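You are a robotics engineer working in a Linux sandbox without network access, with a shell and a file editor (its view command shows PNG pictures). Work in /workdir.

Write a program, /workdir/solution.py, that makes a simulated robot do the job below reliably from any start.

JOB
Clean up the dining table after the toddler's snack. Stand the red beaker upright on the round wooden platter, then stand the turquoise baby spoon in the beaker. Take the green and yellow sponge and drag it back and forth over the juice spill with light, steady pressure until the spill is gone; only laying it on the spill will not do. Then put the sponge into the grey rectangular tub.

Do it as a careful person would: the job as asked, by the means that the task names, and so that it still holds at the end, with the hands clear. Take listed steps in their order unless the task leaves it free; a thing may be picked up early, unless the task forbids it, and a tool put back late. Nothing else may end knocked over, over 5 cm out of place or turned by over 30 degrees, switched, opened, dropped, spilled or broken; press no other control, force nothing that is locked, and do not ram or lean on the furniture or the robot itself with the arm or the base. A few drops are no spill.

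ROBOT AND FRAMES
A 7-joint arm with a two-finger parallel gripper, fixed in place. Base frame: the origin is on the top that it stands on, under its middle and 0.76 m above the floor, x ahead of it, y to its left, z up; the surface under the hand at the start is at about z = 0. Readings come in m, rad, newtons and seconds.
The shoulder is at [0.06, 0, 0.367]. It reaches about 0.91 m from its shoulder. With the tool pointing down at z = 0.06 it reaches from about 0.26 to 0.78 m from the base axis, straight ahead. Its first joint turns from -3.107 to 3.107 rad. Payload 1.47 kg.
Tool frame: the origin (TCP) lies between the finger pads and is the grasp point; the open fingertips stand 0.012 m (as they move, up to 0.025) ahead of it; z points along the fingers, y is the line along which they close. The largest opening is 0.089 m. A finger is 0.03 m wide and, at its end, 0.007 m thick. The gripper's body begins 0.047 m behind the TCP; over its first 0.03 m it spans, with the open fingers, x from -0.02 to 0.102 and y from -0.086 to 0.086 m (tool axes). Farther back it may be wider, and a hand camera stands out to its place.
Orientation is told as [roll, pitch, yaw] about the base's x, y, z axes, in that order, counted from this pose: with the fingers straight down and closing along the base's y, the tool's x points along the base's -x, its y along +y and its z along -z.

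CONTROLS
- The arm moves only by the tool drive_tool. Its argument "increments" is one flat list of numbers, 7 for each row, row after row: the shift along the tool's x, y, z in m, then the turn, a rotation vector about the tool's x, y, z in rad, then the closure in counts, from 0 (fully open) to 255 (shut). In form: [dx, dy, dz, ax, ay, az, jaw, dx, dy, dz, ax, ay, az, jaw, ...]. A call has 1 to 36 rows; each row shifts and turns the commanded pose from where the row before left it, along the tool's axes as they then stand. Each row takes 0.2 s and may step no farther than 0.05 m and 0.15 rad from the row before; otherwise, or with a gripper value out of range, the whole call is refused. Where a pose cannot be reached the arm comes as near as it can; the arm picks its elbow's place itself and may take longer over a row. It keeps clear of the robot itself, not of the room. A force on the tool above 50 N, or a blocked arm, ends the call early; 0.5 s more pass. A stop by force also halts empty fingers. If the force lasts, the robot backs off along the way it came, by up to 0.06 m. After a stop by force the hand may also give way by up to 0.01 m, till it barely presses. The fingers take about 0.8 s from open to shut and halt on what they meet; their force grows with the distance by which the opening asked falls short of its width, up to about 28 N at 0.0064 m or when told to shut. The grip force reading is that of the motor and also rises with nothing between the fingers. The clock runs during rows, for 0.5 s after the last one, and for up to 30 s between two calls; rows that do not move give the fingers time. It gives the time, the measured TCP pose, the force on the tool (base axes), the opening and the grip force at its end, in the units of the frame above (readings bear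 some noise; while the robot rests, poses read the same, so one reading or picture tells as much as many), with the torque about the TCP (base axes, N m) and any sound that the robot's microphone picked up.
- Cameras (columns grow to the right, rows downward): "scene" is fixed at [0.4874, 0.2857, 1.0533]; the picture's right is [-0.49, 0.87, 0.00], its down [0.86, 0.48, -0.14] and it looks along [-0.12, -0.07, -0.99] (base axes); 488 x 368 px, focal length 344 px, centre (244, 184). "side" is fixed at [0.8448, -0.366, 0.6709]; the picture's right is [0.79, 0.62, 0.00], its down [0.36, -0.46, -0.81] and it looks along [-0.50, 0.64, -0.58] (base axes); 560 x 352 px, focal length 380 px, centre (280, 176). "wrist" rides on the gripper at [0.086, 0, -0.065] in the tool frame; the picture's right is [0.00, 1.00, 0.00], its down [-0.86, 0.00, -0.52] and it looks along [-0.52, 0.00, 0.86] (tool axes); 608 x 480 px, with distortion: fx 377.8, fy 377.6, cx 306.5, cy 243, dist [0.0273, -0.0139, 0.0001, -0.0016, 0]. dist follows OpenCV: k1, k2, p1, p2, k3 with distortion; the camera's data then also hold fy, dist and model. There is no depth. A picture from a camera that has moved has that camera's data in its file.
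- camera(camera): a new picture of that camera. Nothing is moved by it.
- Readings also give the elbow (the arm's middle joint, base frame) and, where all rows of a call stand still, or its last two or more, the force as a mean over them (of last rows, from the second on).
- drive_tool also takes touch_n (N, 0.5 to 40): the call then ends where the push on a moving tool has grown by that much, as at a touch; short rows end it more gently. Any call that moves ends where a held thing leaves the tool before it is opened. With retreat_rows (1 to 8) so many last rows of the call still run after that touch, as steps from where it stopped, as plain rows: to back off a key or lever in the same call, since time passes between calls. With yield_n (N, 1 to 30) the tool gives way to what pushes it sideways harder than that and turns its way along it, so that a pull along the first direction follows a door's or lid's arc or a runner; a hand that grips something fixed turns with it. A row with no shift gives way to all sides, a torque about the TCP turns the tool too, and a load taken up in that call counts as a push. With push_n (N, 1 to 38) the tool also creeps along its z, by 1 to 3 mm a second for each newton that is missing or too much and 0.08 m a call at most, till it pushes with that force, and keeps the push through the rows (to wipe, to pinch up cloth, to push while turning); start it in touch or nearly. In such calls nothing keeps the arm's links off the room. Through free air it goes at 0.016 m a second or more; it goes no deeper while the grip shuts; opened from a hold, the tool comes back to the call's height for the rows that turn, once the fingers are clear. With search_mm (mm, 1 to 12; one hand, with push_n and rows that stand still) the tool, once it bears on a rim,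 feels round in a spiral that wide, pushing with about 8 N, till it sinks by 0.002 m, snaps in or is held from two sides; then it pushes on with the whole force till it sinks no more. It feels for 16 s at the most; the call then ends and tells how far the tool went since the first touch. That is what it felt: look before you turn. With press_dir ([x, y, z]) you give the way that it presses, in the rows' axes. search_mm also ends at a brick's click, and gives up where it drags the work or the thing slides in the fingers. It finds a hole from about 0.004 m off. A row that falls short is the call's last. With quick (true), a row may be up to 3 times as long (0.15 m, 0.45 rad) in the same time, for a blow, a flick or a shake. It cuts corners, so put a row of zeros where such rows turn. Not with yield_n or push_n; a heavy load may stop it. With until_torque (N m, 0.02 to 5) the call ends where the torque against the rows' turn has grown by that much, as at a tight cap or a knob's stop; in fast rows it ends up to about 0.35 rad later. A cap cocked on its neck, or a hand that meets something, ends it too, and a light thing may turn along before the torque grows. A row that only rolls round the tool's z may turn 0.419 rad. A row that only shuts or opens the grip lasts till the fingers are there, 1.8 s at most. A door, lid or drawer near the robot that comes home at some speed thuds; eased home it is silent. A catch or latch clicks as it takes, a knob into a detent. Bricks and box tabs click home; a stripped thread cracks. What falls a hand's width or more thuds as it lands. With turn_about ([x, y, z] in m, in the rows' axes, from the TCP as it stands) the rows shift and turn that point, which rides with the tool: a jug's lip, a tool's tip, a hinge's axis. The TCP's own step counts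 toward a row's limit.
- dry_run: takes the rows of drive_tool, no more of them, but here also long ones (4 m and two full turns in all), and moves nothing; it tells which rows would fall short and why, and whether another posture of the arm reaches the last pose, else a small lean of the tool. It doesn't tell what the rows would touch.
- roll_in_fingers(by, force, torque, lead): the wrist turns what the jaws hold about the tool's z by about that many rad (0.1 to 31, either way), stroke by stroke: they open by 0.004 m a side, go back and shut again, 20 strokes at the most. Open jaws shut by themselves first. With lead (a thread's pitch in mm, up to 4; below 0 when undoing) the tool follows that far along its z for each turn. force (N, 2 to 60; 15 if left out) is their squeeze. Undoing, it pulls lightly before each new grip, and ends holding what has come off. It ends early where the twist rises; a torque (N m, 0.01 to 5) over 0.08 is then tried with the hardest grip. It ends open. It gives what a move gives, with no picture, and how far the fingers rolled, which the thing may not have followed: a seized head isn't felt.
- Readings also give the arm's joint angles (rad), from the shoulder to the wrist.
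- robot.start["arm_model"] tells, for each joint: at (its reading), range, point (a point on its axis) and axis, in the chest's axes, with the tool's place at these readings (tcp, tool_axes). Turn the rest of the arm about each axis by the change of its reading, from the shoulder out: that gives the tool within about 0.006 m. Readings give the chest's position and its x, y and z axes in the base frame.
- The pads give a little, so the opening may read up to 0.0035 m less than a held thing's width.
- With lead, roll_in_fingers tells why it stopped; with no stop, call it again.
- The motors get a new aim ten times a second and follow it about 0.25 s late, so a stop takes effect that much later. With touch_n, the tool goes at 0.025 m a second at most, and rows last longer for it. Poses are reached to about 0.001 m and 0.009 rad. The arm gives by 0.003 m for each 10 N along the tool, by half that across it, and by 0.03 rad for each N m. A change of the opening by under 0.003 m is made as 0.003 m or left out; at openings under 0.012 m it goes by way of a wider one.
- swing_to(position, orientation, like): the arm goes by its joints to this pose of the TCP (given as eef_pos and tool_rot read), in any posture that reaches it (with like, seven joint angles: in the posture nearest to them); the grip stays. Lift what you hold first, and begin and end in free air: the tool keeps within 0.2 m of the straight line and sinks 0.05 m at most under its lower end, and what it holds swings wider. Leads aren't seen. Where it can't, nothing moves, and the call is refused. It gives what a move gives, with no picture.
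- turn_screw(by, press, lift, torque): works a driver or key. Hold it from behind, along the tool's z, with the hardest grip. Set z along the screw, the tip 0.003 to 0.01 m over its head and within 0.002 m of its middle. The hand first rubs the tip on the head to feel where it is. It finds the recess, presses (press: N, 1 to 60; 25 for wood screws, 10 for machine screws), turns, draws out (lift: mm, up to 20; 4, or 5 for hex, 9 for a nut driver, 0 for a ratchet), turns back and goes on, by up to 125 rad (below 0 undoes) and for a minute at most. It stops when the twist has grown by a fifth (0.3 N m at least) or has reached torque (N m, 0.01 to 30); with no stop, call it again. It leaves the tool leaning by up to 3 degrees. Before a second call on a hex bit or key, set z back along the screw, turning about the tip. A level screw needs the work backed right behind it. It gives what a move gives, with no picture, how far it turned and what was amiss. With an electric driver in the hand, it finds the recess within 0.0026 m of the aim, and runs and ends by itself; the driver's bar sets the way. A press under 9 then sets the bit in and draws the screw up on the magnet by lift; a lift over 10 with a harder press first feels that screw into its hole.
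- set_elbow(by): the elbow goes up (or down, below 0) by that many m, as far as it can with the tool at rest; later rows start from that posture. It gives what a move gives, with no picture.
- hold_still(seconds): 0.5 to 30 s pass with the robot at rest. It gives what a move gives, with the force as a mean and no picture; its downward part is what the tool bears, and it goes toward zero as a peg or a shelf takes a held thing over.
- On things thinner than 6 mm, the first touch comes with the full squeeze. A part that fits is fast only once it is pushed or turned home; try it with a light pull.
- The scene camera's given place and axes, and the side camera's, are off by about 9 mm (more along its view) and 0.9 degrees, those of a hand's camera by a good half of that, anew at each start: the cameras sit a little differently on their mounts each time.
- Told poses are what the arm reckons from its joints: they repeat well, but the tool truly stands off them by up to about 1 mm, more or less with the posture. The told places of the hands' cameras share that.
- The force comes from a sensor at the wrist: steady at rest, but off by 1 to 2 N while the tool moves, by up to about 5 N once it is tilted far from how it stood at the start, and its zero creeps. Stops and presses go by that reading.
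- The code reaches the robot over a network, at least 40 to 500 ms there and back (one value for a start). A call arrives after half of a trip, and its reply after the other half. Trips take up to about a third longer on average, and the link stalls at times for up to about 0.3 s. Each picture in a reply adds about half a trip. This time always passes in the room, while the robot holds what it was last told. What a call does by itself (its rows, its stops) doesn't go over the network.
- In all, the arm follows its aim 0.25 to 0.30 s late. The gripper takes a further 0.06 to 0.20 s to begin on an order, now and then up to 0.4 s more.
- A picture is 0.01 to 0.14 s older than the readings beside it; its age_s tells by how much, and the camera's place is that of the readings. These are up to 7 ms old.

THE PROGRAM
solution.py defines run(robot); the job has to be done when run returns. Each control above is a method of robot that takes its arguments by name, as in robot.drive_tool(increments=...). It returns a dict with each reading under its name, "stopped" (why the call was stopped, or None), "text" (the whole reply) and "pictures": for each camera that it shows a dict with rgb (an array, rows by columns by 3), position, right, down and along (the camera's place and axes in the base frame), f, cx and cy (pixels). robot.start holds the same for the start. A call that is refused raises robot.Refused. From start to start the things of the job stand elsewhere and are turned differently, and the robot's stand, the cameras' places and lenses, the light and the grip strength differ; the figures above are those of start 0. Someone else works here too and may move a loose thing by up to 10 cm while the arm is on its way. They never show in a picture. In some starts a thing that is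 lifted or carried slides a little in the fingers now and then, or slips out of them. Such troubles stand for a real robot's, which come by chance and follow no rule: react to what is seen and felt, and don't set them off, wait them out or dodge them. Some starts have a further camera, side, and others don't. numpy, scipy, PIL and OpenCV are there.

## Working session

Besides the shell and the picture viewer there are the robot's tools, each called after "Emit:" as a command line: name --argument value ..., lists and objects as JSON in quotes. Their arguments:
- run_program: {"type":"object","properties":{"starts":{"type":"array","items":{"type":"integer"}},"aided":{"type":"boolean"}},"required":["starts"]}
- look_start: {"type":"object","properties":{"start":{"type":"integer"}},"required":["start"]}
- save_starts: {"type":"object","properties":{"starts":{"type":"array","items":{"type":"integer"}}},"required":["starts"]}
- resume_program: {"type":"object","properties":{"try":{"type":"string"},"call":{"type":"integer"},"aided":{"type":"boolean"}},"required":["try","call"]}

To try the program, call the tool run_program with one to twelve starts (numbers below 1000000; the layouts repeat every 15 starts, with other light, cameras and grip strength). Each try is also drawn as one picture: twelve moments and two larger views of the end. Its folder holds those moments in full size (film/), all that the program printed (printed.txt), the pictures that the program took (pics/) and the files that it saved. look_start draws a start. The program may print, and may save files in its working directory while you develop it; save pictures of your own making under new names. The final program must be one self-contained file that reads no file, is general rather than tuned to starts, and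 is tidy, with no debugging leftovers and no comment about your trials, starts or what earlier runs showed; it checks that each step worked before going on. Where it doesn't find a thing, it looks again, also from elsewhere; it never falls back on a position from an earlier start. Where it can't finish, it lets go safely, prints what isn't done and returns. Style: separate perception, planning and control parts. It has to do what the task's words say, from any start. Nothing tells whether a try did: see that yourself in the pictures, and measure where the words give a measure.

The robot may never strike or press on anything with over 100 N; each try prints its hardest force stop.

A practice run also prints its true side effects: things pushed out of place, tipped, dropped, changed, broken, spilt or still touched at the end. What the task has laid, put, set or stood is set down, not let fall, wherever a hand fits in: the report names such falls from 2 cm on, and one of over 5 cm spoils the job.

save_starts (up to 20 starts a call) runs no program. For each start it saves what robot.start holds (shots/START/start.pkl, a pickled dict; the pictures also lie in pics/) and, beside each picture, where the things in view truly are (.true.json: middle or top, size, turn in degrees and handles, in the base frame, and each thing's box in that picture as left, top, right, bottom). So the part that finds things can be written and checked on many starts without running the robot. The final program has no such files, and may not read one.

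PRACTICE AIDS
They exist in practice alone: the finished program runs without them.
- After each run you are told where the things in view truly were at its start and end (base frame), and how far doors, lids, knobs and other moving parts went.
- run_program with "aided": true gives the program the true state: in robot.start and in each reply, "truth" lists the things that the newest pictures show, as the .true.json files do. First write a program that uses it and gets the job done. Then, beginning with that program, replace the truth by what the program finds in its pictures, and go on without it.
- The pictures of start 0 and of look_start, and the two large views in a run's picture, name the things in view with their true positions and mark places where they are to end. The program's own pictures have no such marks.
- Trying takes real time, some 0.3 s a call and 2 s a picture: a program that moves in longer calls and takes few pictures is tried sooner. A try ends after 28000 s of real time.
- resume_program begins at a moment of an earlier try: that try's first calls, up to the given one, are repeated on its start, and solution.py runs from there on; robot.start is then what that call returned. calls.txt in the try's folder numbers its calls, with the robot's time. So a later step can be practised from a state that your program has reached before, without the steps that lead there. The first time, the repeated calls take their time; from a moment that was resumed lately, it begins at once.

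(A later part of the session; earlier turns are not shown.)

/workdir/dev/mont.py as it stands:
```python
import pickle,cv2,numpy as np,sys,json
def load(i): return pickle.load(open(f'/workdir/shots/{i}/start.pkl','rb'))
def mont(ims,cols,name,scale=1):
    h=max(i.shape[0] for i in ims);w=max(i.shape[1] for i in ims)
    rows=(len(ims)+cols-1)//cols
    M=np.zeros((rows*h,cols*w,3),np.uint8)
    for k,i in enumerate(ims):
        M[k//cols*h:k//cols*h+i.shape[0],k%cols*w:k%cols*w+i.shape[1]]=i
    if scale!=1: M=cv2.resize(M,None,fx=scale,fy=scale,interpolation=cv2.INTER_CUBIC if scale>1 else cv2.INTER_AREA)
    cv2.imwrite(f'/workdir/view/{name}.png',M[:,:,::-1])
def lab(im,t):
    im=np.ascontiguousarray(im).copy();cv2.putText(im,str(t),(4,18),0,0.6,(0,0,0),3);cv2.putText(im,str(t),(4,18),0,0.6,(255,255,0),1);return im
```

View /workdir/view/a.png

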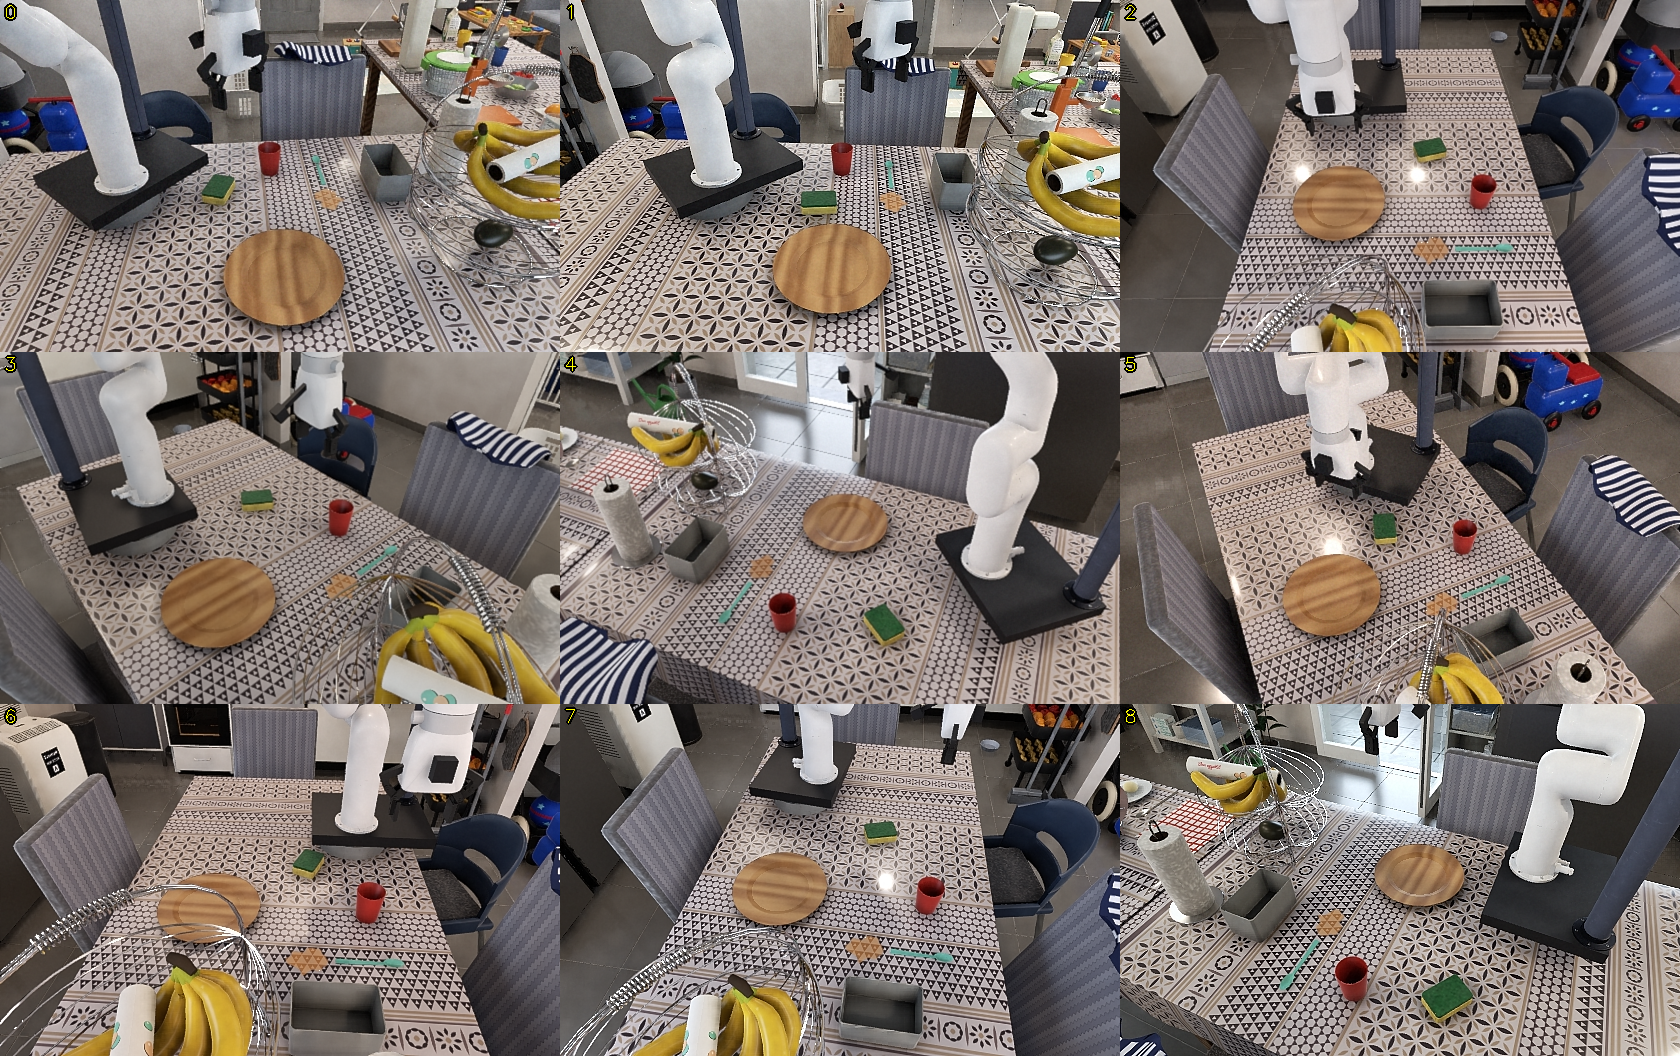

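View /workdir/view/b.png

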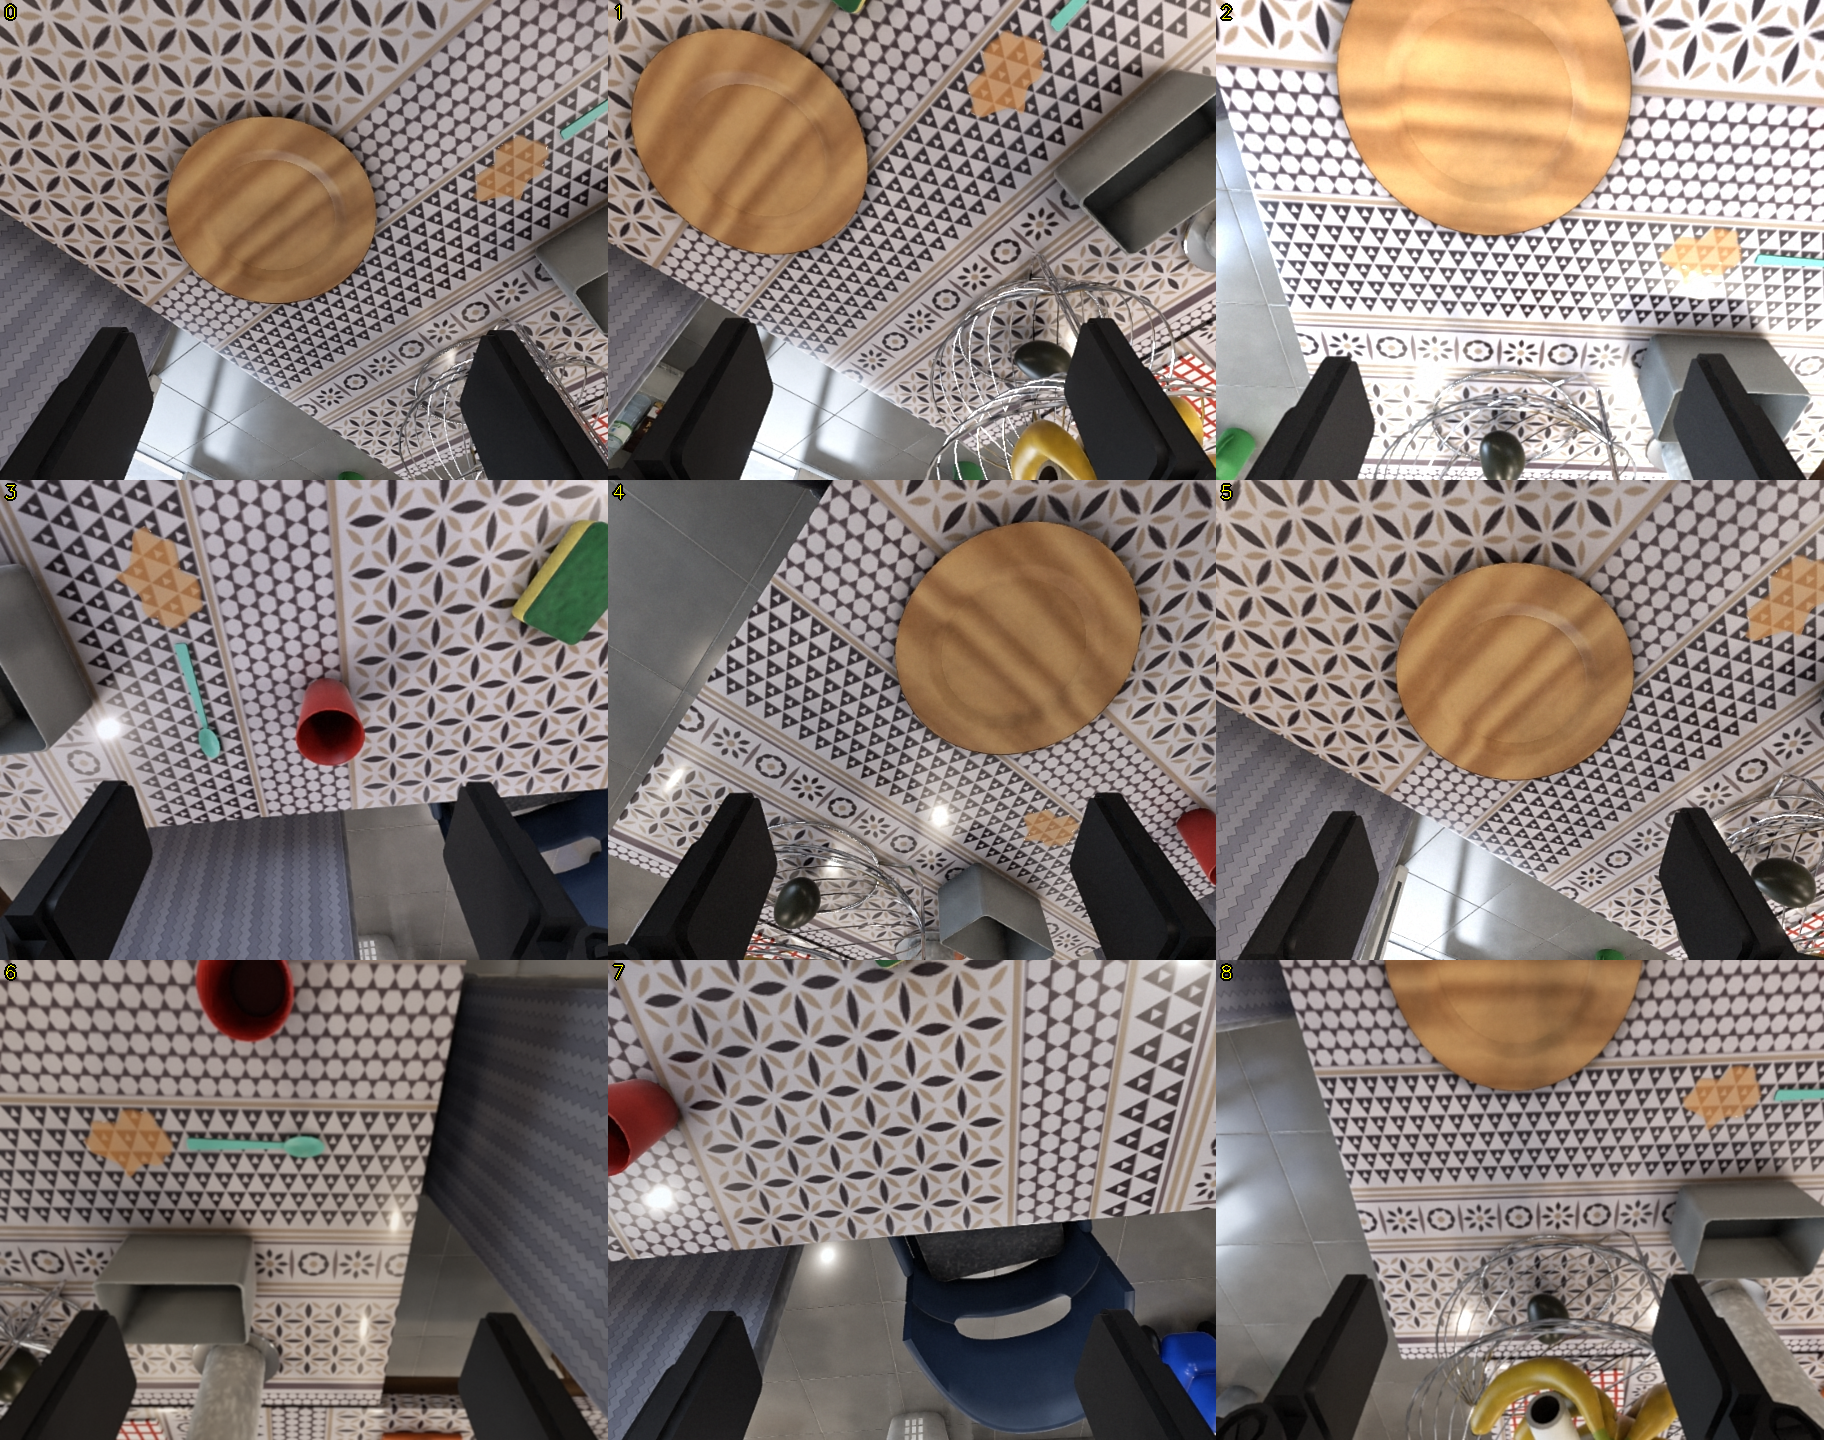

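```bash
cd /workdir; cat > dev/lib0.py <<'E'
import numpy as np, pickle, time
from scipy.spatial.transform import Rotation as Rot
R0=np.diag([-1.,1,-1])
def Rof(rpy): return Rot.from_euler('xyz',rpy).as_matrix()@R0
def rpy_of(R): return Rot.from_matrix(R@R0).as_euler('xyz')
def Rz(a): return Rot.from_rotvec([0,0,a]).as_matrix()
def Ry(a): return Rot.from_rotvec([0,a,0]).as_matrix()
def Rx(a): return Rot.from_rotvec([a,0,0]).as_matrix()
def down(yaw,pitch=0,roll=0): return Rz(yaw)@R0@Ry(pitch)@Rx(roll)
class A:
    def __init__(s,robot):
        s.r=robot; s.last=robot.start; s.jaw=0; s.T={}; s.n=0; s.upd(robot.start)
    def upd(s,r):
        if 'eef_pos' in r: s.last=r
        t=r.get('truth')
        if t:
            for x in (t['things'] if isinstance(t,dict) else t): s.T[x['name']]=x
        return r
    @property
    def p(s): return np.array(s.last['eef_pos'])
    @property
    def R(s): return Rof(s.last['tool_rot'])
    def rows(s,way,step=0.04,astep=0.13,jaw=None):
        p,R=s.p,s.R; out=[]
        jaw=s.jaw if jaw is None else jaw
        for p1,R1 in way:
            p1=np.array(p1,float); rv=Rot.from_matrix(R.T@R1).as_rotvec()
            n=max(1,int(np.ceil(max(np.linalg.norm(p1-p)/step,np.linalg.norm(rv)/astep))))
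            d=(p1-p)/n; dR=Rot.from_rotvec(rv/n).as_matrix()
            for i in range(n):
                out.append([*(R.T@d),*(rv/n),jaw]); R=R@dR
            p=p1
        return out
    def drive(s,rows,tag='',**k):
        for i in range(0,len(rows),36):
            r=s.upd(s.r.drive_tool(increments=[float(x) for row in rows[i:i+36] for x in row],**k))
            s.show(tag,r)
            if r['stopped']: break
        return r
    def show(s,tag,r):
        print(tag,'t',r['t'],'p',r['eef_pos'],'rot',r['tool_rot'],'F',r['contact_force'],'w',r['width'],'ff',r['finger_force'],'stop',r['stopped'],list(r.get('pictures',{})))
    def go(s,p,R=None,step=0.04,tag='go',**k):
        return s.drive(s.rows([(p,s.R if R is None else R)],step),tag,**k)
    def grip(s,j,n=1):
        s.jaw=j; return s.drive([[0]*6+[j]]*n,'grip%d'%j)
    def pic(s,cam,name=None):
        r=s.upd(s.r.camera(camera=cam)); P=r['pictures'][cam]
        pickle.dump({'pic':P,'state':{k:v for k,v in s.last.items() if k!='pictures'},'truth':dict(s.T)},open('%s_%s.pkl'%(name or s.n,cam),'wb')); s.n+=1
        return P
E
cat dev/lib0.py > solution.py; cat >> solution.py <<'E'
def run(robot):
    a=A(robot)
    print(robot.start.keys()); print(robot.start['truth'])
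    r=robot.camera(camera='scene'); print(r.keys()); print(r['text'])
    r=robot.dry_run(increments=[0,0,0.05,0,0,0,0]*3); print(r.keys()); print(r['text'])
    r=robot.dry_run(increments=[-0.8,0,0.05,0,0,0,0]); print({k:v for k,v in r.items() if k!='truth'})
    r=a.go([0.45,0.25,0.2],down(0.5)); print(r['text']); print(r.keys())
    r=a.go([0.40,0.28,0.15],down(0.5)); 
    a.pic('wrist','a');a.pic('side','a')
    for j in (60,120,180,220,255,0):
        a.grip(j)
    a.go([0.36,0.25,0.05],down(0.0))
    for j in (0,85,160,215,255):
        a.grip(j)
        r=a.go([0.36,0.25,0.0],step=0.004,touch_n=3.0,tag='touch'); print(r['text'])
        a.show('hold',a.upd(robot.hold_still(seconds=0.5)))
        a.pic('side','j%d'%j); a.pic('wrist','j%d'%j)
        a.go([0.36,0.25,0.04],down(0.0))
    a.grip(85)
    a.go([0.36,0.25,0.2],down(0.0))
    for k,yaw in enumerate((0.7,2.2)):
        r=robot.swing_to(position=[0.66,-0.12,0.42],orientation=list(rpy_of(down(yaw))));a.upd(r);a.show('swing',r);print(r['text'])
        a.pic('side','close%d'%k);a.pic('scene','close%d'%k)
E
```

```text
(no output)
```

Emit:
run_program --starts '[0]' --aided true

```text
start 0: the program ran to its end; ended at 66 s after 52 calls; force stops 0; side effects: none; picture: runs/002_start0/film.png
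truly, at the start (base frame, m): red beaker middle [0.234, 0.365, 0.043], turned 134.0 degrees; wooden platter middle [0.51, 0.075, 0.01], turned 134.0 degrees; baby spoon middle [0.35, 0.461, 0.003], turned 134.0 degrees; sponge middle [0.192, 0.194, 0.016]; sink caddy middle [0.535, 0.513, 0.045], turned 134.0 degrees
truly, at the end (base frame, m): red beaker middle [0.234, 0.365, 0.043], turned 134.0 degrees; wooden platter middle [0.51, 0.075, 0.01], turned 134.0 degrees; baby spoon middle [0.35, 0.461, 0.003], turned 134.0 degrees; sponge middle [0.192, 0.194, 0.016]; sink caddy middle [0.535, 0.513, 0.045], turned 134.0 degrees
.0 stop None []
go t 45.2 p [0.3607, 0.2496, 0.0403] rot [0.002, 0.004, -0.002] F [0.3, -0.9, 0.3] w 0.0136 ff 0.0 stop None []
grip255 t 46.6 p [0.3607, 0.2498, 0.0402] rot [0.002, 0.004, -0.002] F [0.4, -0.8, 0.2] w 0.0 ff 22.5 stop None []
touch t 48.7 p [0.3612, 0.2498, 0.0246] rot [0.002, 0.004, -0.002] F [0.2, -0.3, 0.5] w 0.0 ff 23.1 stop stopped in row 6: the force on the tool changed by as much as was asked; the commanded pose now lies on the row's line, as far along as the tool got []
t: 48.7
eef_pos: [0.3612, 0.2498, 0.0246]
tool_rot: [0.002, 0.004, -0.002]
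contact_force: [0.2, -0.3, 0.5]
ft_torque: [0.01, 0.02, 0.0]
width: 0.0
finger_force: 23.1
joint angles: [0.62, 0.504, 0.047, 2.485, -0.126, 0.155, -2.354]
elbow: [0.211, 0.111, 0.598]
joints allow a turn about the tool's z of: [6.283, -1.396]
chest position: [-0.0001, -0.0002, 0.3669]
chest axes: [[1.0, 0.0, 0.0], [0.0, 1.0, 0.0], [0.0, 0.0, 1.0]]
stopped in row 6: the force on the tool changed by as much as was asked; the commanded pose now lies on the row's line, as far along as the tool got
hold t 50.1 p [0.3612, 0.25, 0.0246] rot [0.002, 0.004, -0.002] F [0.4, -0.3, 0.6] w 0.0 ff 22.2 stop None []
go t 52.2 p [0.3595, 0.2497, 0.0394] rot [0.002, 0.004, -0.002] F [0.2, -0.9, 0.0] w 0.0 ff 22.7 stop None []
grip85 t 53.8 p [0.3597, 0.2501, 0.0395] rot [0.002, 0.003, 0.007] F [0.3, -0.5, -0.1] w 0.0588 ff 0.0 stop None []
go t 55.7 p [0.3591, 0.2495, 0.2006] rot [-0.002, -0.004, -0.002] F [0.6, -0.4, 0.1] w 0.0588 ff 0.1 stop None []
swing t 61.9 p [0.6605, -0.1205, 0.4204] rot [0.002, -0.002, 0.7] F [0.4, -0.1, 0.5] w 0.0588 ff 0.1 stop None []
t: 61.9
eef_pos: [0.6605, -0.1205, 0.4204]
tool_rot: [0.002, -0.002, 0.7]
contact_force: [0.4, -0.1, 0.5]
ft_torque: [0.02, 0.07, 0.0]
width: 0.0588
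finger_force: 0.1
joint angles: [0.15, 0.588, -0.593, 1.045, 0.318, 1.592, 2.089]
elbow: [0.2609, 0.001, 0.5869]
chest position: [-0.0001, -0.0002, 0.3669]
chest axes: [[1.0, 0.0, 0.0], [0.0, 1.0, 0.0], [0.0, 0.0, 1.0]]
swing t 65.4 p [0.6601, -0.1204, 0.4206] rot [-0.005, 0.002, 2.204] F [0.9, -0.3, 0.3] w 0.0588 ff 0.0 stop None []
t: 65.4
eef_pos: [0.6601, -0.1204, 0.4206]
tool_rot: [-0.005, 0.002, 2.204]
contact_force: [0.9, -0.3, 0.3]
ft_torque: [0.03, 0.13, -0.01]
width: 0.0588
finger_force: 0.0
joint angles: [-0.452, 0.548, 0.412, 1.063, -0.209, 1.564, 0.845]
elbow: [0.2439, -0.066, 0.5919]
chest position: [-0.0001, -0.0002, 0.3669]
chest axes: [[1.0, 0.0, 0.0], [0.0, 1.0, 0.0], [0.0, 0.0, 1.0]]
```

```bash
cd /workdir; ls runs/002_start0 runs/002_start0/film runs/002_start0/pics | tr '\n' ' '; grep -v '^\(elbow\|chest\|ft_torque\|finger_force\|width\|tool_rot\|contact_force\|eef_pos\|t:\|joint\)' runs/002_start0/printed.txt | cut -c1-600 | head -60; head -5 runs/002_start0/calls.txt | cut -c1-200
```

```text
runs/002_start0: a_side.pkl a_wrist.pkl calls.txt close0_scene.pkl close0_side.pkl close1_scene.pkl close1_side.pkl film film.png j0_side.pkl j0_wrist.pkl j160_side.pkl j160_wrist.pkl j215_side.pkl j215_wrist.pkl j255_side.pkl j255_wrist.pkl j85_side.pkl j85_wrist.pkl pics printed.txt solution.py  runs/002_start0/film: 00_0s.png 01_0s.png 02_10s.png 03_17s.png 04_22s.png 05_28s.png 06_42s.png 07_49s.png 08_54s.png 09_62s.png 10_66s.png 11_66s.png  runs/002_start0/pics: 000_scene.json 000_scene.png 000_side.json 000_side.png 000_wrist.json 000_wrist.png 001_scene.json 001_scene.png 007_wrist.json 007_wrist.png 008_side.json 008_side.png 022_side.json 022_side.png 023_wrist.json 023_wrist.png 029_side.json 029_side.png 030_wrist.json 030_wrist.png 036_side.json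 036_side.png 037_wrist.json 037_wrist.png 043_side.json 043_side.png 044_wrist.json 044_wrist.png 050_side.json 050_side.png 051_wrist.json 051_wrist.png 058_side.json 058_side.png 059_scene.json 059_scene.png 061_side.json 061_side.png 062_scene.json 062_scene.png dict_keys(['stopped', 'text', 't', 'eef_pos', 'tool_rot', 'contact_force', 'ft_torque', 'width', 'finger_force', 'joint angles', 'elbow', 'chest position', 'chest axes', 'truth', 'pictures', 'arm_model'])
[{'name': 'red beaker', 'centre': [0.234, 0.365, 0.043], 'size': [0.068, 0.065, 0.085], 'yaw': 134.0, 'tilt': 0, 'foot_top_z': [0.0, 0.085]}, {'name': 'wooden platter', 'centre': [0.51, 0.075, 0.01], 'size': [0.26, 0.26, 0.02], 'yaw': 134.0, 'tilt': 0, 'foot_top_z': [0.0, 0.02]}, {'name': 'baby spoon', 'centre': [0.35, 0.461, 0.003], 'size': [0.15, 0.024, 0.006], 'yaw': 134.0, 'tilt': 0, 'foot_top_z': [0.0, 0.007]}, {'name': 'sponge', 'centre': [0.192, 0.194, 0.016], 'corners': [[0.182, 0.141, 0.003], [0.237, 0.164, 0.003], [0.202, 0.246, 0.017], [0.147, 0.223, 0.003]], 'top_z': 0.032}, {'name
dict_keys(['stopped', 'text', 'taken', 'truth', 'pictures'])
taken
dict_keys(['stopped', 'text', 'every row is in reach', 'truth', 'pictures'])
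every row is in reach
{'stopped': None, 'text': 'would fall short: row 1 (row 1: the arm is stretched; short by 0.437 m and 0.0 rad; no clear posture reaches the last pose from here)', 'would fall short': 'row 1 (row 1: the arm is stretched; short by 0.437 m and 0.0 rad; no clear posture reaches the last pose from here)', 'pictures': {}}
go t 3.9 p [0.4501, 0.2505, 0.1994] rot [-0.004, 0.004, 0.499] F [0.2, 0.0, 0.1] w 0.0889 ff 0.0 stop None []
dict_keys(['stopped', 'text', 't', 'eef_pos', 'tool_rot', 'contact_force', 'ft_torque', 'width', 'finger_force', 'joint angles', 'elbow', "joints allow a turn about the tool's z of", 'chest position', 'chest axes', 'truth', 'pictures'])
go t 5.2 p [0.3998, 0.2798, 0.1499] rot [0.004, -0.005, 0.499] F [0.3, -0.3, 0.1] w 0.0889 ff 0.0 stop None []
grip60 t 7.7 p [0.3997, 0.2797, 0.15] rot [0.005, -0.005, 0.501] F [0.0, -0.1, 0.4] w 0.0679 ff 0.2 stop None []
grip120 t 9.2 p [0.3997, 0.2797, 0.1499] rot [0.005, -0.005, 0.501] F [0.6, 0.1, 0.6] w 0.0469 ff 0.0 stop None []
grip180 t 10.4 p [0.3997, 0.2797, 0.15] rot [0.005, -0.005, 0.501] F [0.3, -0.1, 0.5] w 0.0259 ff 0.0 stop None []
grip220 t 11.9 p [0.3997, 0.2797, 0.1499] rot [0.005, -0.005, 0.501] F [0.4, -0.3, 0.5] w 0.0119 ff 0.0 stop None []
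grip255 t 13.1 p [0.3997, 0.2797, 0.15] rot [0.005, -0.005, 0.501] F [0.5, 0.2, 0.2] w 0.0 ff 22.6 stop None []
grip0 t 15.0 p [0.3997, 0.2797, 0.1499] rot [0.005, -0.005, 0.501] F [0.6, -0.1, 0.2] w 0.0886 ff 0.1 stop None []
go t 16.7 p [0.3603, 0.2498, 0.0503] rot [-0.005, -0.002, -0.003] F [0.2, -0.2, 0.5] w 0.0886 ff 0.1 stop None []
grip0 t 17.7 p [0.3602, 0.2498, 0.0507] rot [-0.005, -0.002, -0.001] F [0.2, -0.3, 0.1] w 0.0886 ff 0.0 stop None []
touch t 20.9 p [0.3602, 0.2498, 0.0124] rot [-0.003, -0.002, -0.001] F [0.4, -0.2, 0.6] w 0.0889 ff 0.0 stop stopped in row 12: the force on the tool changed by as much as was asked; the commanded pose now lies on the row's line, as far along as the tool got []
stopped in row 12: the force on the tool changed by as much as was asked; the commanded pose now lies on the row's line, as far along as the tool got
hold t 22.2 p [0.3601, 0.2499, 0.0124] rot [-0.005, -0.002, -0.001] F [0.0, -0.4, 0.8] w 0.0886 ff 0.0 stop None []
go t 24.2 p [0.3595, 0.2492, 0.0398] rot [0.002, 0.004, 0.0] F [0.0, -0.4, 0.4] w 0.0886 ff 0.1 stop None []
grip85 t 25.7 p [0.36, 0.2493, 0.0398] rot [0.004, 0.004, -0.002] F [0.3, -0.2, 0.3] w 0.0595 ff 0.1 stop None []
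touch t 28.0 p [0.3606, 0.2504, 0.0212] rot [0.002, 0.002, -0.002] F [0.5, -0.9, 0.9] w 0.0595 ff 0.3 stop stopped in row 7: the force on the tool changed by as much as was asked; the commanded pose now lies on the row's line, as far along as the tool got []
stopped in row 7: the force on the tool changed by as much as was asked; the commanded pose now lies on the row's line, as far along as the tool got
hold t 29.4 p [0.3604, 0.2504, 0.0212] rot [0.002, 0.002, 0.0] F [0.7, -0.6, 0.8] w 0.0595 ff 0.0 stop None []
go t 31.4 p [0.3587, 0.2494, 0.0396] rot [0.002, 0.004, 0.0] F [0.6, -0.5, 0.0] w 0.0595 ff 0.1 stop None []
grip160 t 32.9 p [0.3599, 0.2499, 0.0395] rot [0.002, 0.004, -0.002] F [0.6, -0.3, 0.1] w 0.0336 ff 0.1 stop None []
touch t 34.9 p [0.3604, 0.2506, 0.0249] rot [0.002, 0.002, -0.002] F [0.5, -0.1, 0.8] w 0.0336 ff 0.1 stop stopped in row 6: the force on the tool changed by as much as was asked; the commanded pose now lies on the row's line, as far along as the tool got []
stopped in row 6: the force on the tool changed by as much as was asked; the commanded pose now lies on the row's line, as far along as the tool got
hold t 36.3 p [0.3602, 0.2504, 0.025] rot [0.002, 0.004, -0.002] F [0.4, -0.2, 0.5] w 0.0336 ff 0.0 stop None []
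go t 38.2 p [0.3591, 0.2497, 0.0398] rot [-0.002, -0.009, -0.002] F [0.4, -0.9, -0.5] w 0.0336 ff 0.0 stop None []
grip215 t 39.7 p [0.3595, 0.2497, 0.0398] rot [-0.002, -0.009, -0.002] F [0.4, -0.6, 0.0] w 0.0136 ff 0.1 stop None []
touch t 41.7 p [0.3599, 0.2502, 0.0255] rot [-0.002, -0.007, 0.0] F [0.2, -0.7, 1.3] w 0.0136 ff 0.1 stop stopped in row 6: the force on the tool changed by as much as was asked; the commanded pose now lies on the row's line, as far along as the tool got []
stopped in row 6: the force on the tool changed by as much as was asked; the commanded pose now lies on the row's line, as far along as the tool got
hold t 43.0 p [0.3587, 0.2495, 0.0252] rot [-0.002, -0.009, 0.0] F [0.3, -0.6, 0.6] w 0.0136 ff 0.0 stop None []
go t 45.2 p [0.3607, 0.2496, 0.0403] rot [0.002, 0.004, -0.002] F [0.3, -0.9, 0.3] w 0.0136 ff 0.0 stop None []
grip255 t 46.6 p [0.3607, 0.2498, 0.0402] rot [0.002, 0.004, -0.002] F [0.4, -0.8, 0.2] w 0.0 ff 22.5 stop None []
touch t 48.7 p [0.3612, 0.2498, 0.0246] rot [0.002, 0.004, -0.002] F [0.2, -0.3, 0.5] w 0.0 ff 23.1 stop stopped in row 6: the force on the tool changed by as much as was asked; the commanded pose now lies on the row's line, as far along as the tool got []
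stopped in row 6: the force on the tool changed by as much as was asked; the commanded pose now lies on the row's line, as far along as the tool got
hold t 50.1 p [0.3612, 0.25, 0.0246] rot [0.002, 0.004, -0.002] F [0.4, -0.3, 0.6] w 0.0 ff 22.2 stop None []
go t 52.2 p [0.3595, 0.2497, 0.0394] rot [0.002, 0.004, -0.002] F [0.2, -0.9, 0.0] w 0.0 ff 22.7 stop None []
grip85 t 53.8 p [0.3597, 0.2501, 0.0395] rot [0.002, 0.003, 0.007] F [0.3, -0.5, -0.1] w 0.0588 ff 0.0 stop None []
go t 55.7 p [0.3591, 0.2495, 0.2006] rot [-0.002, -0.004, -0.002] F [0.6, -0.4, 0.1] w 0.0588 ff 0.1 stop None []
swing t 61.9 p [0.6605, -0.1205, 0.4204] rot [0.002, -0.002, 0.7] F [0.4, -0.1, 0.5] w 0.0588 ff 0.1 stop None []
swing t 65.4 p [0.6601, -0.1204, 0.4206] rot [-0.005, 0.002, 2.204] F [0.9, -0.3, 0.3] w 0.0588 ff 0.0 stop None []
1 0.2 s camera
2 0.7 s dry_run
3 1.0 s dry_run
4 3.9 s drive_tool
5 5.2 s drive_tool
```

```bash
cd /workdir; python3 -c "
import sys;sys.path.insert(0,'dev')
from mont import *
L=lambda n:pickle.load(open('runs/002_start0/'+n+'.pkl','rb'))['pic']['rgb']
mont([L('close0_side'),L('close1_side'),L('j85_side'),L('j215_side'),L('j85_wrist'),L('j215_wrist')],2,'a',1.2)
"
```

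```text
(no output)
```

View /workdir/view/a.png

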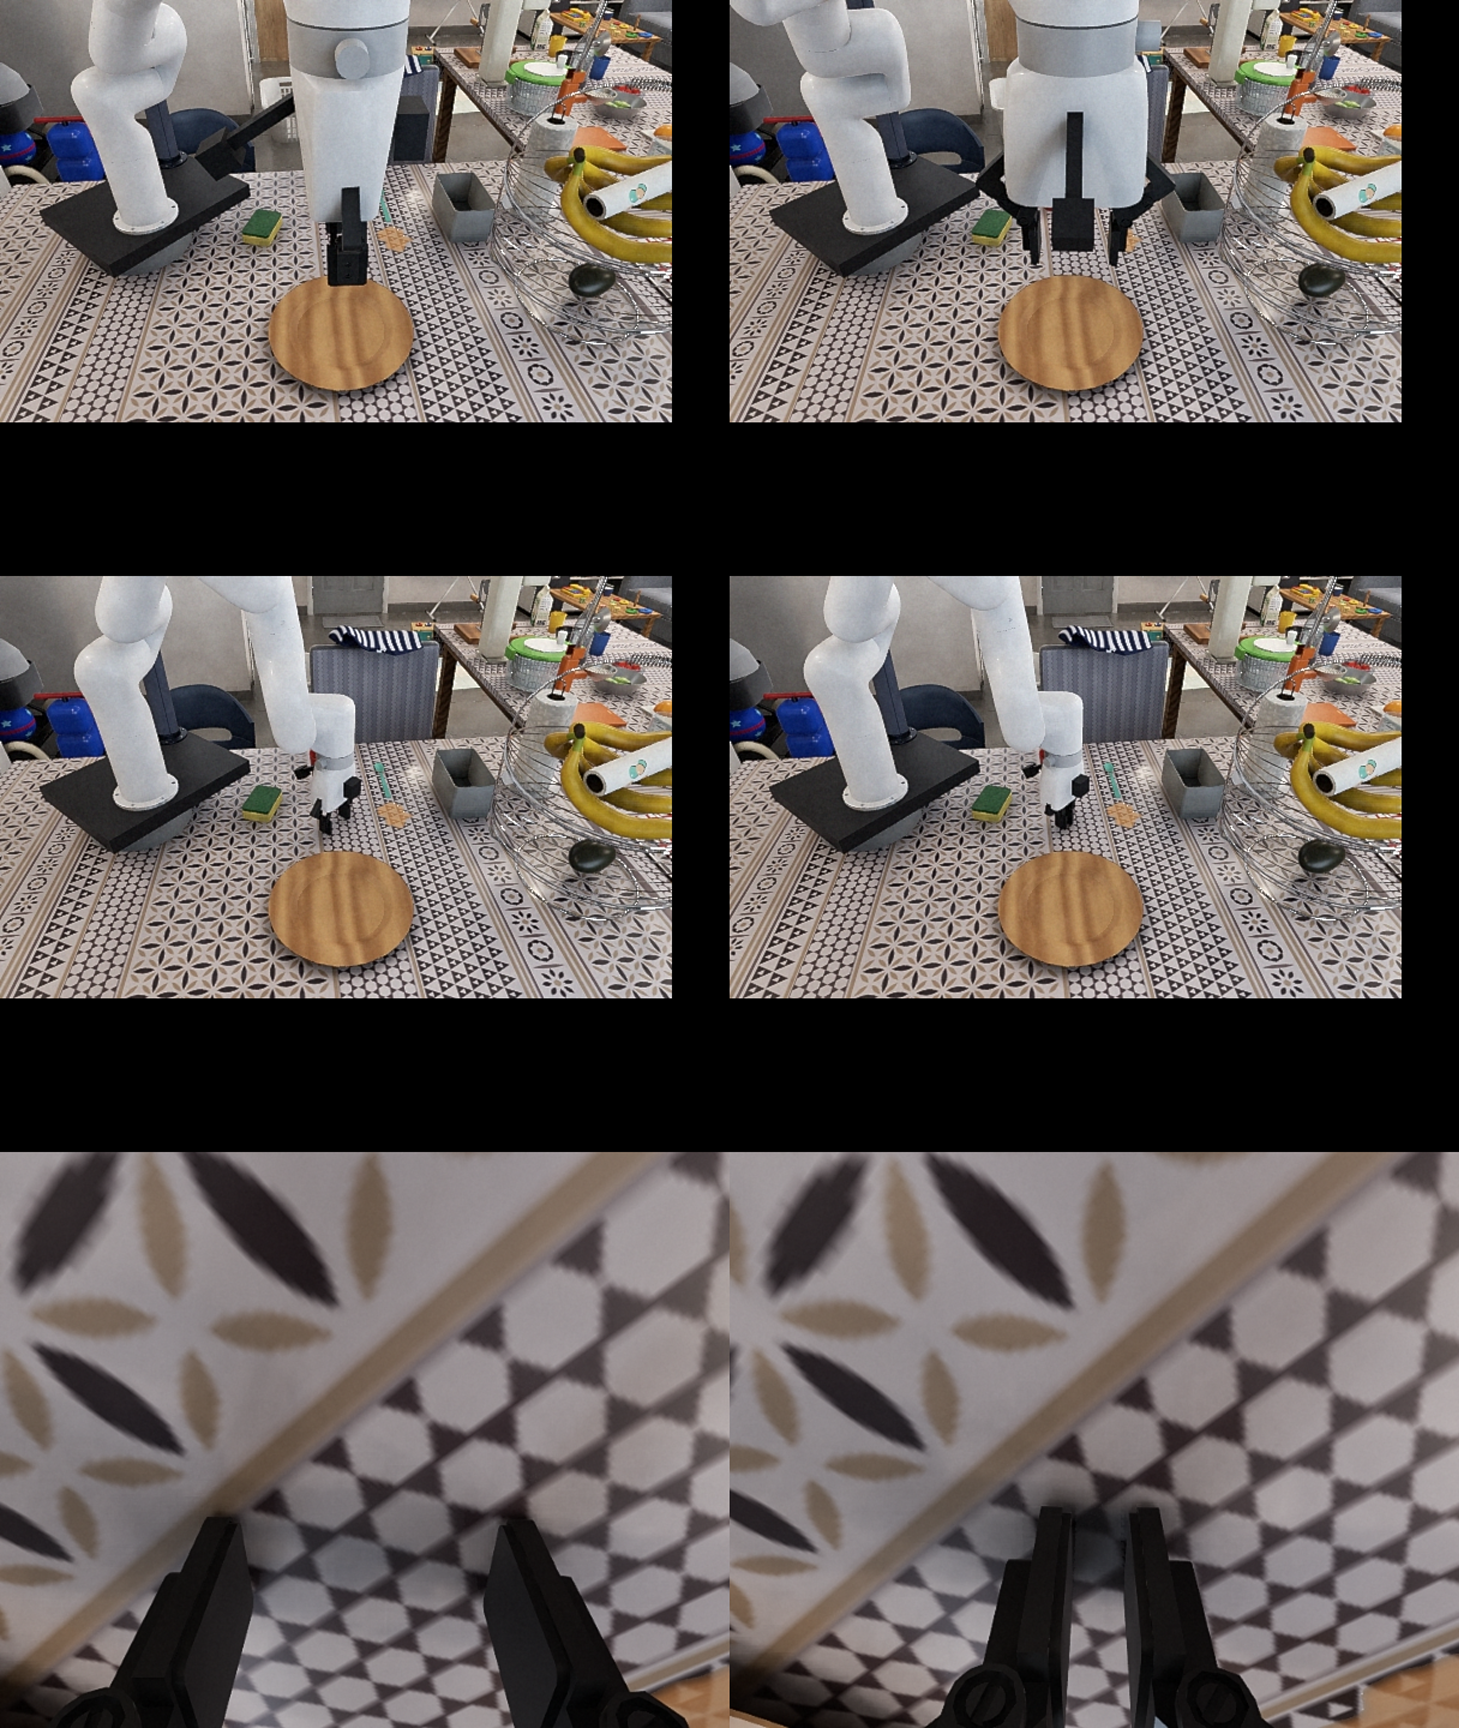

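```bash
cd /workdir; cat > dev/g.py <<'E'
import sys;sys.path.insert(0,'dev')
from mont import *
from lib0 import *
def proj(P,X):
    d=np.atleast_2d(X)-P['position']; z=d@P['along']
    return np.c_[d@P['right']/z*P['f']+P['cx'],d@P['down']/z*P['f']+P['cy']]
out=[]
for n,ax in (('close0_side',0),('close1_side',1)):
    D=pickle.load(open('runs/002_start0/'+n+'.pkl','rb'));P=D['pic'];p=np.array(D['state']['eef_pos']);R=Rof(D['state']['tool_rot'])
    k=3;im=cv2.resize(P['rgb'],None,fx=k,fy=k,interpolation=cv2.INTER_CUBIC)
    im=(255*(im/255.)**0.6).astype(np.uint8)
    for a in np.arange(-0.1,0.101,0.02):
        for z in np.arange(-0.16,0.021,0.02):
            v=np.array([0,0,z]);v[ax]=a
            u=(proj(P,p+R@v)[0]+.5)*k
            cv2.circle(im,tuple(int(x) for x in u),2,(255,0,0) if abs(a)>1e-6 and abs(z)>1e-6 else (0,0,255),-1)
    out.append(im[:760,380:1280])
mont(out,2,'a',0.8)
E
python3 dev/g.py
```

```text
(no output)
```

View /workdir/view/a.png

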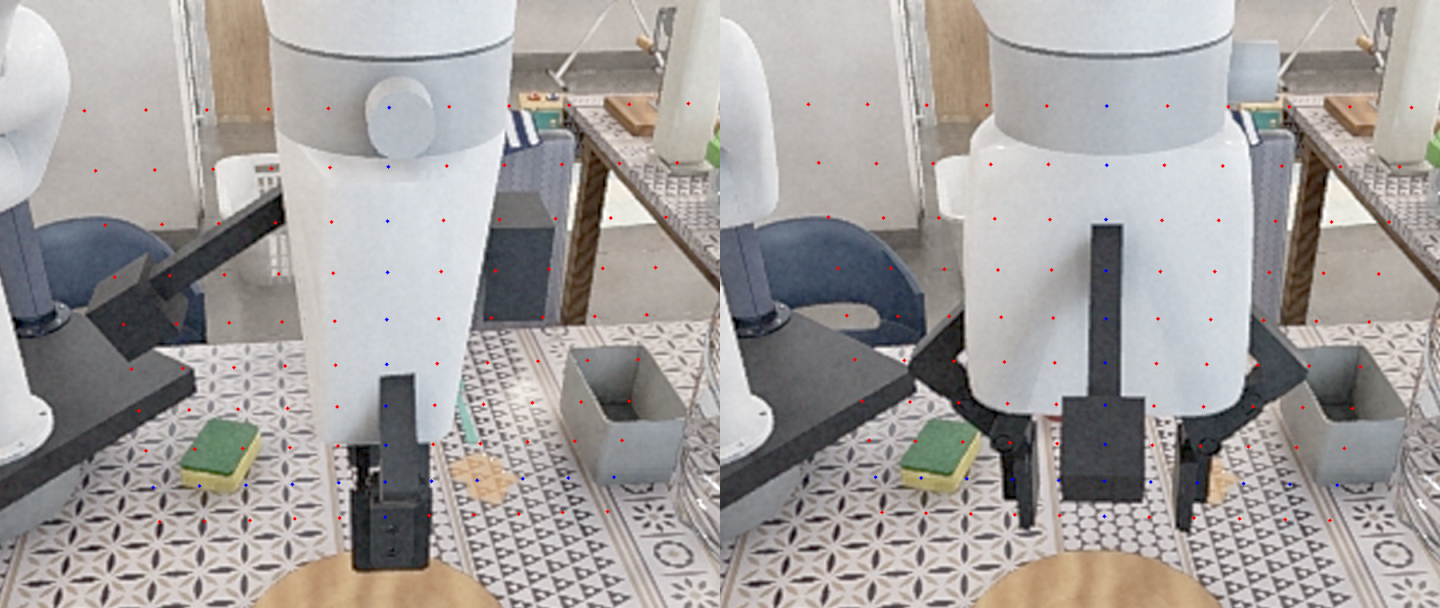

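```bash
cd /workdir; cat >> dev/lib0.py <<'E'
def bearing(p): return np.arctan2(p[1],p[0]-0.06)
def look_pose(target,yaw,dist,pitch=0.0):
    R=down(yaw,pitch); cam=np.array([0.086,0,-0.065]); al=np.array([-0.40,0,0.916])
    return np.array(target)-R@(cam+al*dist),R
def jaw_of(w): return int(round(np.clip((0.0889-w)/0.00035,0,255)))
E
cat dev/lib0.py > solution.py; cat >> solution.py <<'E'
def run(robot):
    a=A(robot); T=a.T
    def hold(tag='hold'): a.show(tag,a.upd(robot.hold_still(seconds=0.5)))
    b=np.array(T['red beaker']['centre']); pl=np.array(T['wooden platter']['centre']); sp=np.array(T['baby spoon']['centre'])
    ya=np.radians(T['baby spoon']['yaw']); s=np.array([np.cos(ya),np.sin(ya),0]); yaw=ya-np.pi
    a.go(*look_pose([b[0],b[1],0.04],yaw,0.35)); a.pic('wrist','b0')
    a.go(*look_pose([b[0],b[1],0.04],yaw+0.5,0.3)); a.pic('wrist','b1')
    a.go([b[0],b[1],0.14],down(yaw)); a.pic('wrist','b2')
    a.go([b[0],b[1],0.072],step=0.02); a.pic('wrist','b3')
    for w in (0.072,0.067,0.064,0.061): a.grip(jaw_of(w))
    a.go([b[0],b[1],0.12],step=0.02); hold(); a.pic('wrist','b4')
    a.go([pl[0],pl[1],0.12],down(yaw-0.8)); a.pic('wrist','b5')
    a.go([pl[0],pl[1],0.09]); a.go([pl[0],pl[1],0.07],step=0.003,touch_n=2.5,tag='touch'); hold()
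    a.grip(0); a.go([pl[0],pl[1],0.2]); a.pic('wrist','b6')
    a.go(*look_pose([sp[0],sp[1],0.0],yaw,0.28)); a.pic('wrist','s0')
    al=np.radians(35); R=down(yaw,al); print('z',R[:,2],'x',R[:,0],'s',s)
    g=sp-0.05*s; g[2]=0
    corner=np.array([-0.015,0,0.025])
    a.jaw=jaw_of(0.034)
    a.go(g+[0,0,0.04]-R@corner,R); a.pic('wrist','s1')
    a.go(g+[0,0,0.008]-R@corner,R,step=0.02)
    a.go(g+[0,0,-0.008]-R@corner,R,step=0.003,touch_n=2.5,tag='touch'); print('corner',a.p+a.R@corner)
    a.go(a.p+[0,0,0.001],R)
    a.grip(255); a.pic('wrist','s2')
    a.go(a.p+[0,0,0.06],R,step=0.02); a.pic('wrist','s3'); a.pic('side','s3')
    tip=corner+R.T@(0.125*s+[0,0,0.002]); print('tip',tip)
    beta=np.radians(15); R2=down(yaw-0.8,al-np.pi/2+beta)
    a.go(a.p+[0,0,0.17],R)
    u=R2[:,0]*[1,1,0];u/=np.linalg.norm(u)
    top=np.array([pl[0],pl[1],0.115])-0.012*u; bot=np.array([pl[0],pl[1],0.02])+0.012*u
    a.go(top-R2@tip,R2); a.pic('wrist','s4'); a.pic('side','s4');a.pic('scene','s4')
    a.go(bot-R2@tip,R2,step=0.02); a.pic('wrist','s5'); a.pic('side','s5')
    a.go(bot-[0,0,0.012]-R2@tip,R2,step=0.002,touch_n=1.5,tag='touch'); print('tip',a.p+a.R@tip); hold(); a.pic('wrist','s6')
    a.grip(jaw_of(0.04)); a.pic('wrist','s7')
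    a.go(a.p-0.07*a.R[:,2]+[0,0,0.02],step=0.02); a.pic('wrist','s8');a.pic('side','s8')
    a.jaw=0
    a.go([pl[0],pl[1],0.25],down(yaw-0.8)); a.pic('wrist','s9')
    c=np.array(T['sponge']['corners'])[:,:2]; m=np.r_[c.mean(0),0]; e=c[2]-c[1]; ys=np.arctan2(e[1],e[0])-np.pi
    a.go(*look_pose(m,ys,0.3)); a.pic('wrist','p0')
    a.go(m+[0,0,0.1],down(ys)); a.pic('wrist','p1')
    a.go(m+[0,0,0.034],step=0.02)
    for w in (0.062,0.057,0.053,0.049,0.045,0.04): a.grip(jaw_of(w))
    a.grip(jaw_of(0.05)); a.pic('wrist','p2')
    a.go(m+[0,0,0.12],step=0.02); a.pic('wrist','p3')
    q=sp-0.13*s; q[2]=0
    a.go(q+[0,0,0.15],down(yaw)); a.pic('wrist','w0')
    a.go(q+[0,0,0.045]); a.go(q+[0,0,0.025],step=0.003,touch_n=2.5,tag='touch'); hold()
    for k in range(3):
        z=a.p[2]
        a.drive(a.rows([(q+0.04*s+[0,0,z],a.R),(q-0.04*s+[0,0,z],a.R),(q+[0,0,z],a.R)],step=0.01),'wipe',push_n=4.0); print(a.last['text'][-200:])
        hold(); a.pic('wrist','w%da'%(k+1))
        a.go(q+[0,0,0.15],down(yaw)); a.pic('wrist','w%d'%(k+1))
        a.go(q+[0,0,0.045]); a.go(q+[0,0,0.025],step=0.003,touch_n=2.5,tag='touch')
    a.go(q+[0,0,0.18],down(yaw))
    t=np.array(T['sink caddy']['centre']); t[2]=0
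    a.go(*look_pose(t+[0,0,0.09],yaw,0.25)); a.pic('wrist','t0')
    a.go(t+[0,0,0.17],down(yaw-np.pi/2)); a.pic('wrist','t1')
    a.go(t+[0,0,0.135],down(yaw-np.pi/2)); a.pic('wrist','t2')
    a.go(t+[0,0,0.03],step=0.005,touch_n=2.5,tag='touch'); hold(); a.pic('wrist','t3');a.pic('side','t3')
    a.grip(jaw_of(0.067)); a.pic('wrist','t4')
    a.go(t+[0,0,0.2],step=0.02); a.pic('wrist','t5'); a.pic('scene','t5')
E
```

```text
(no output)
```

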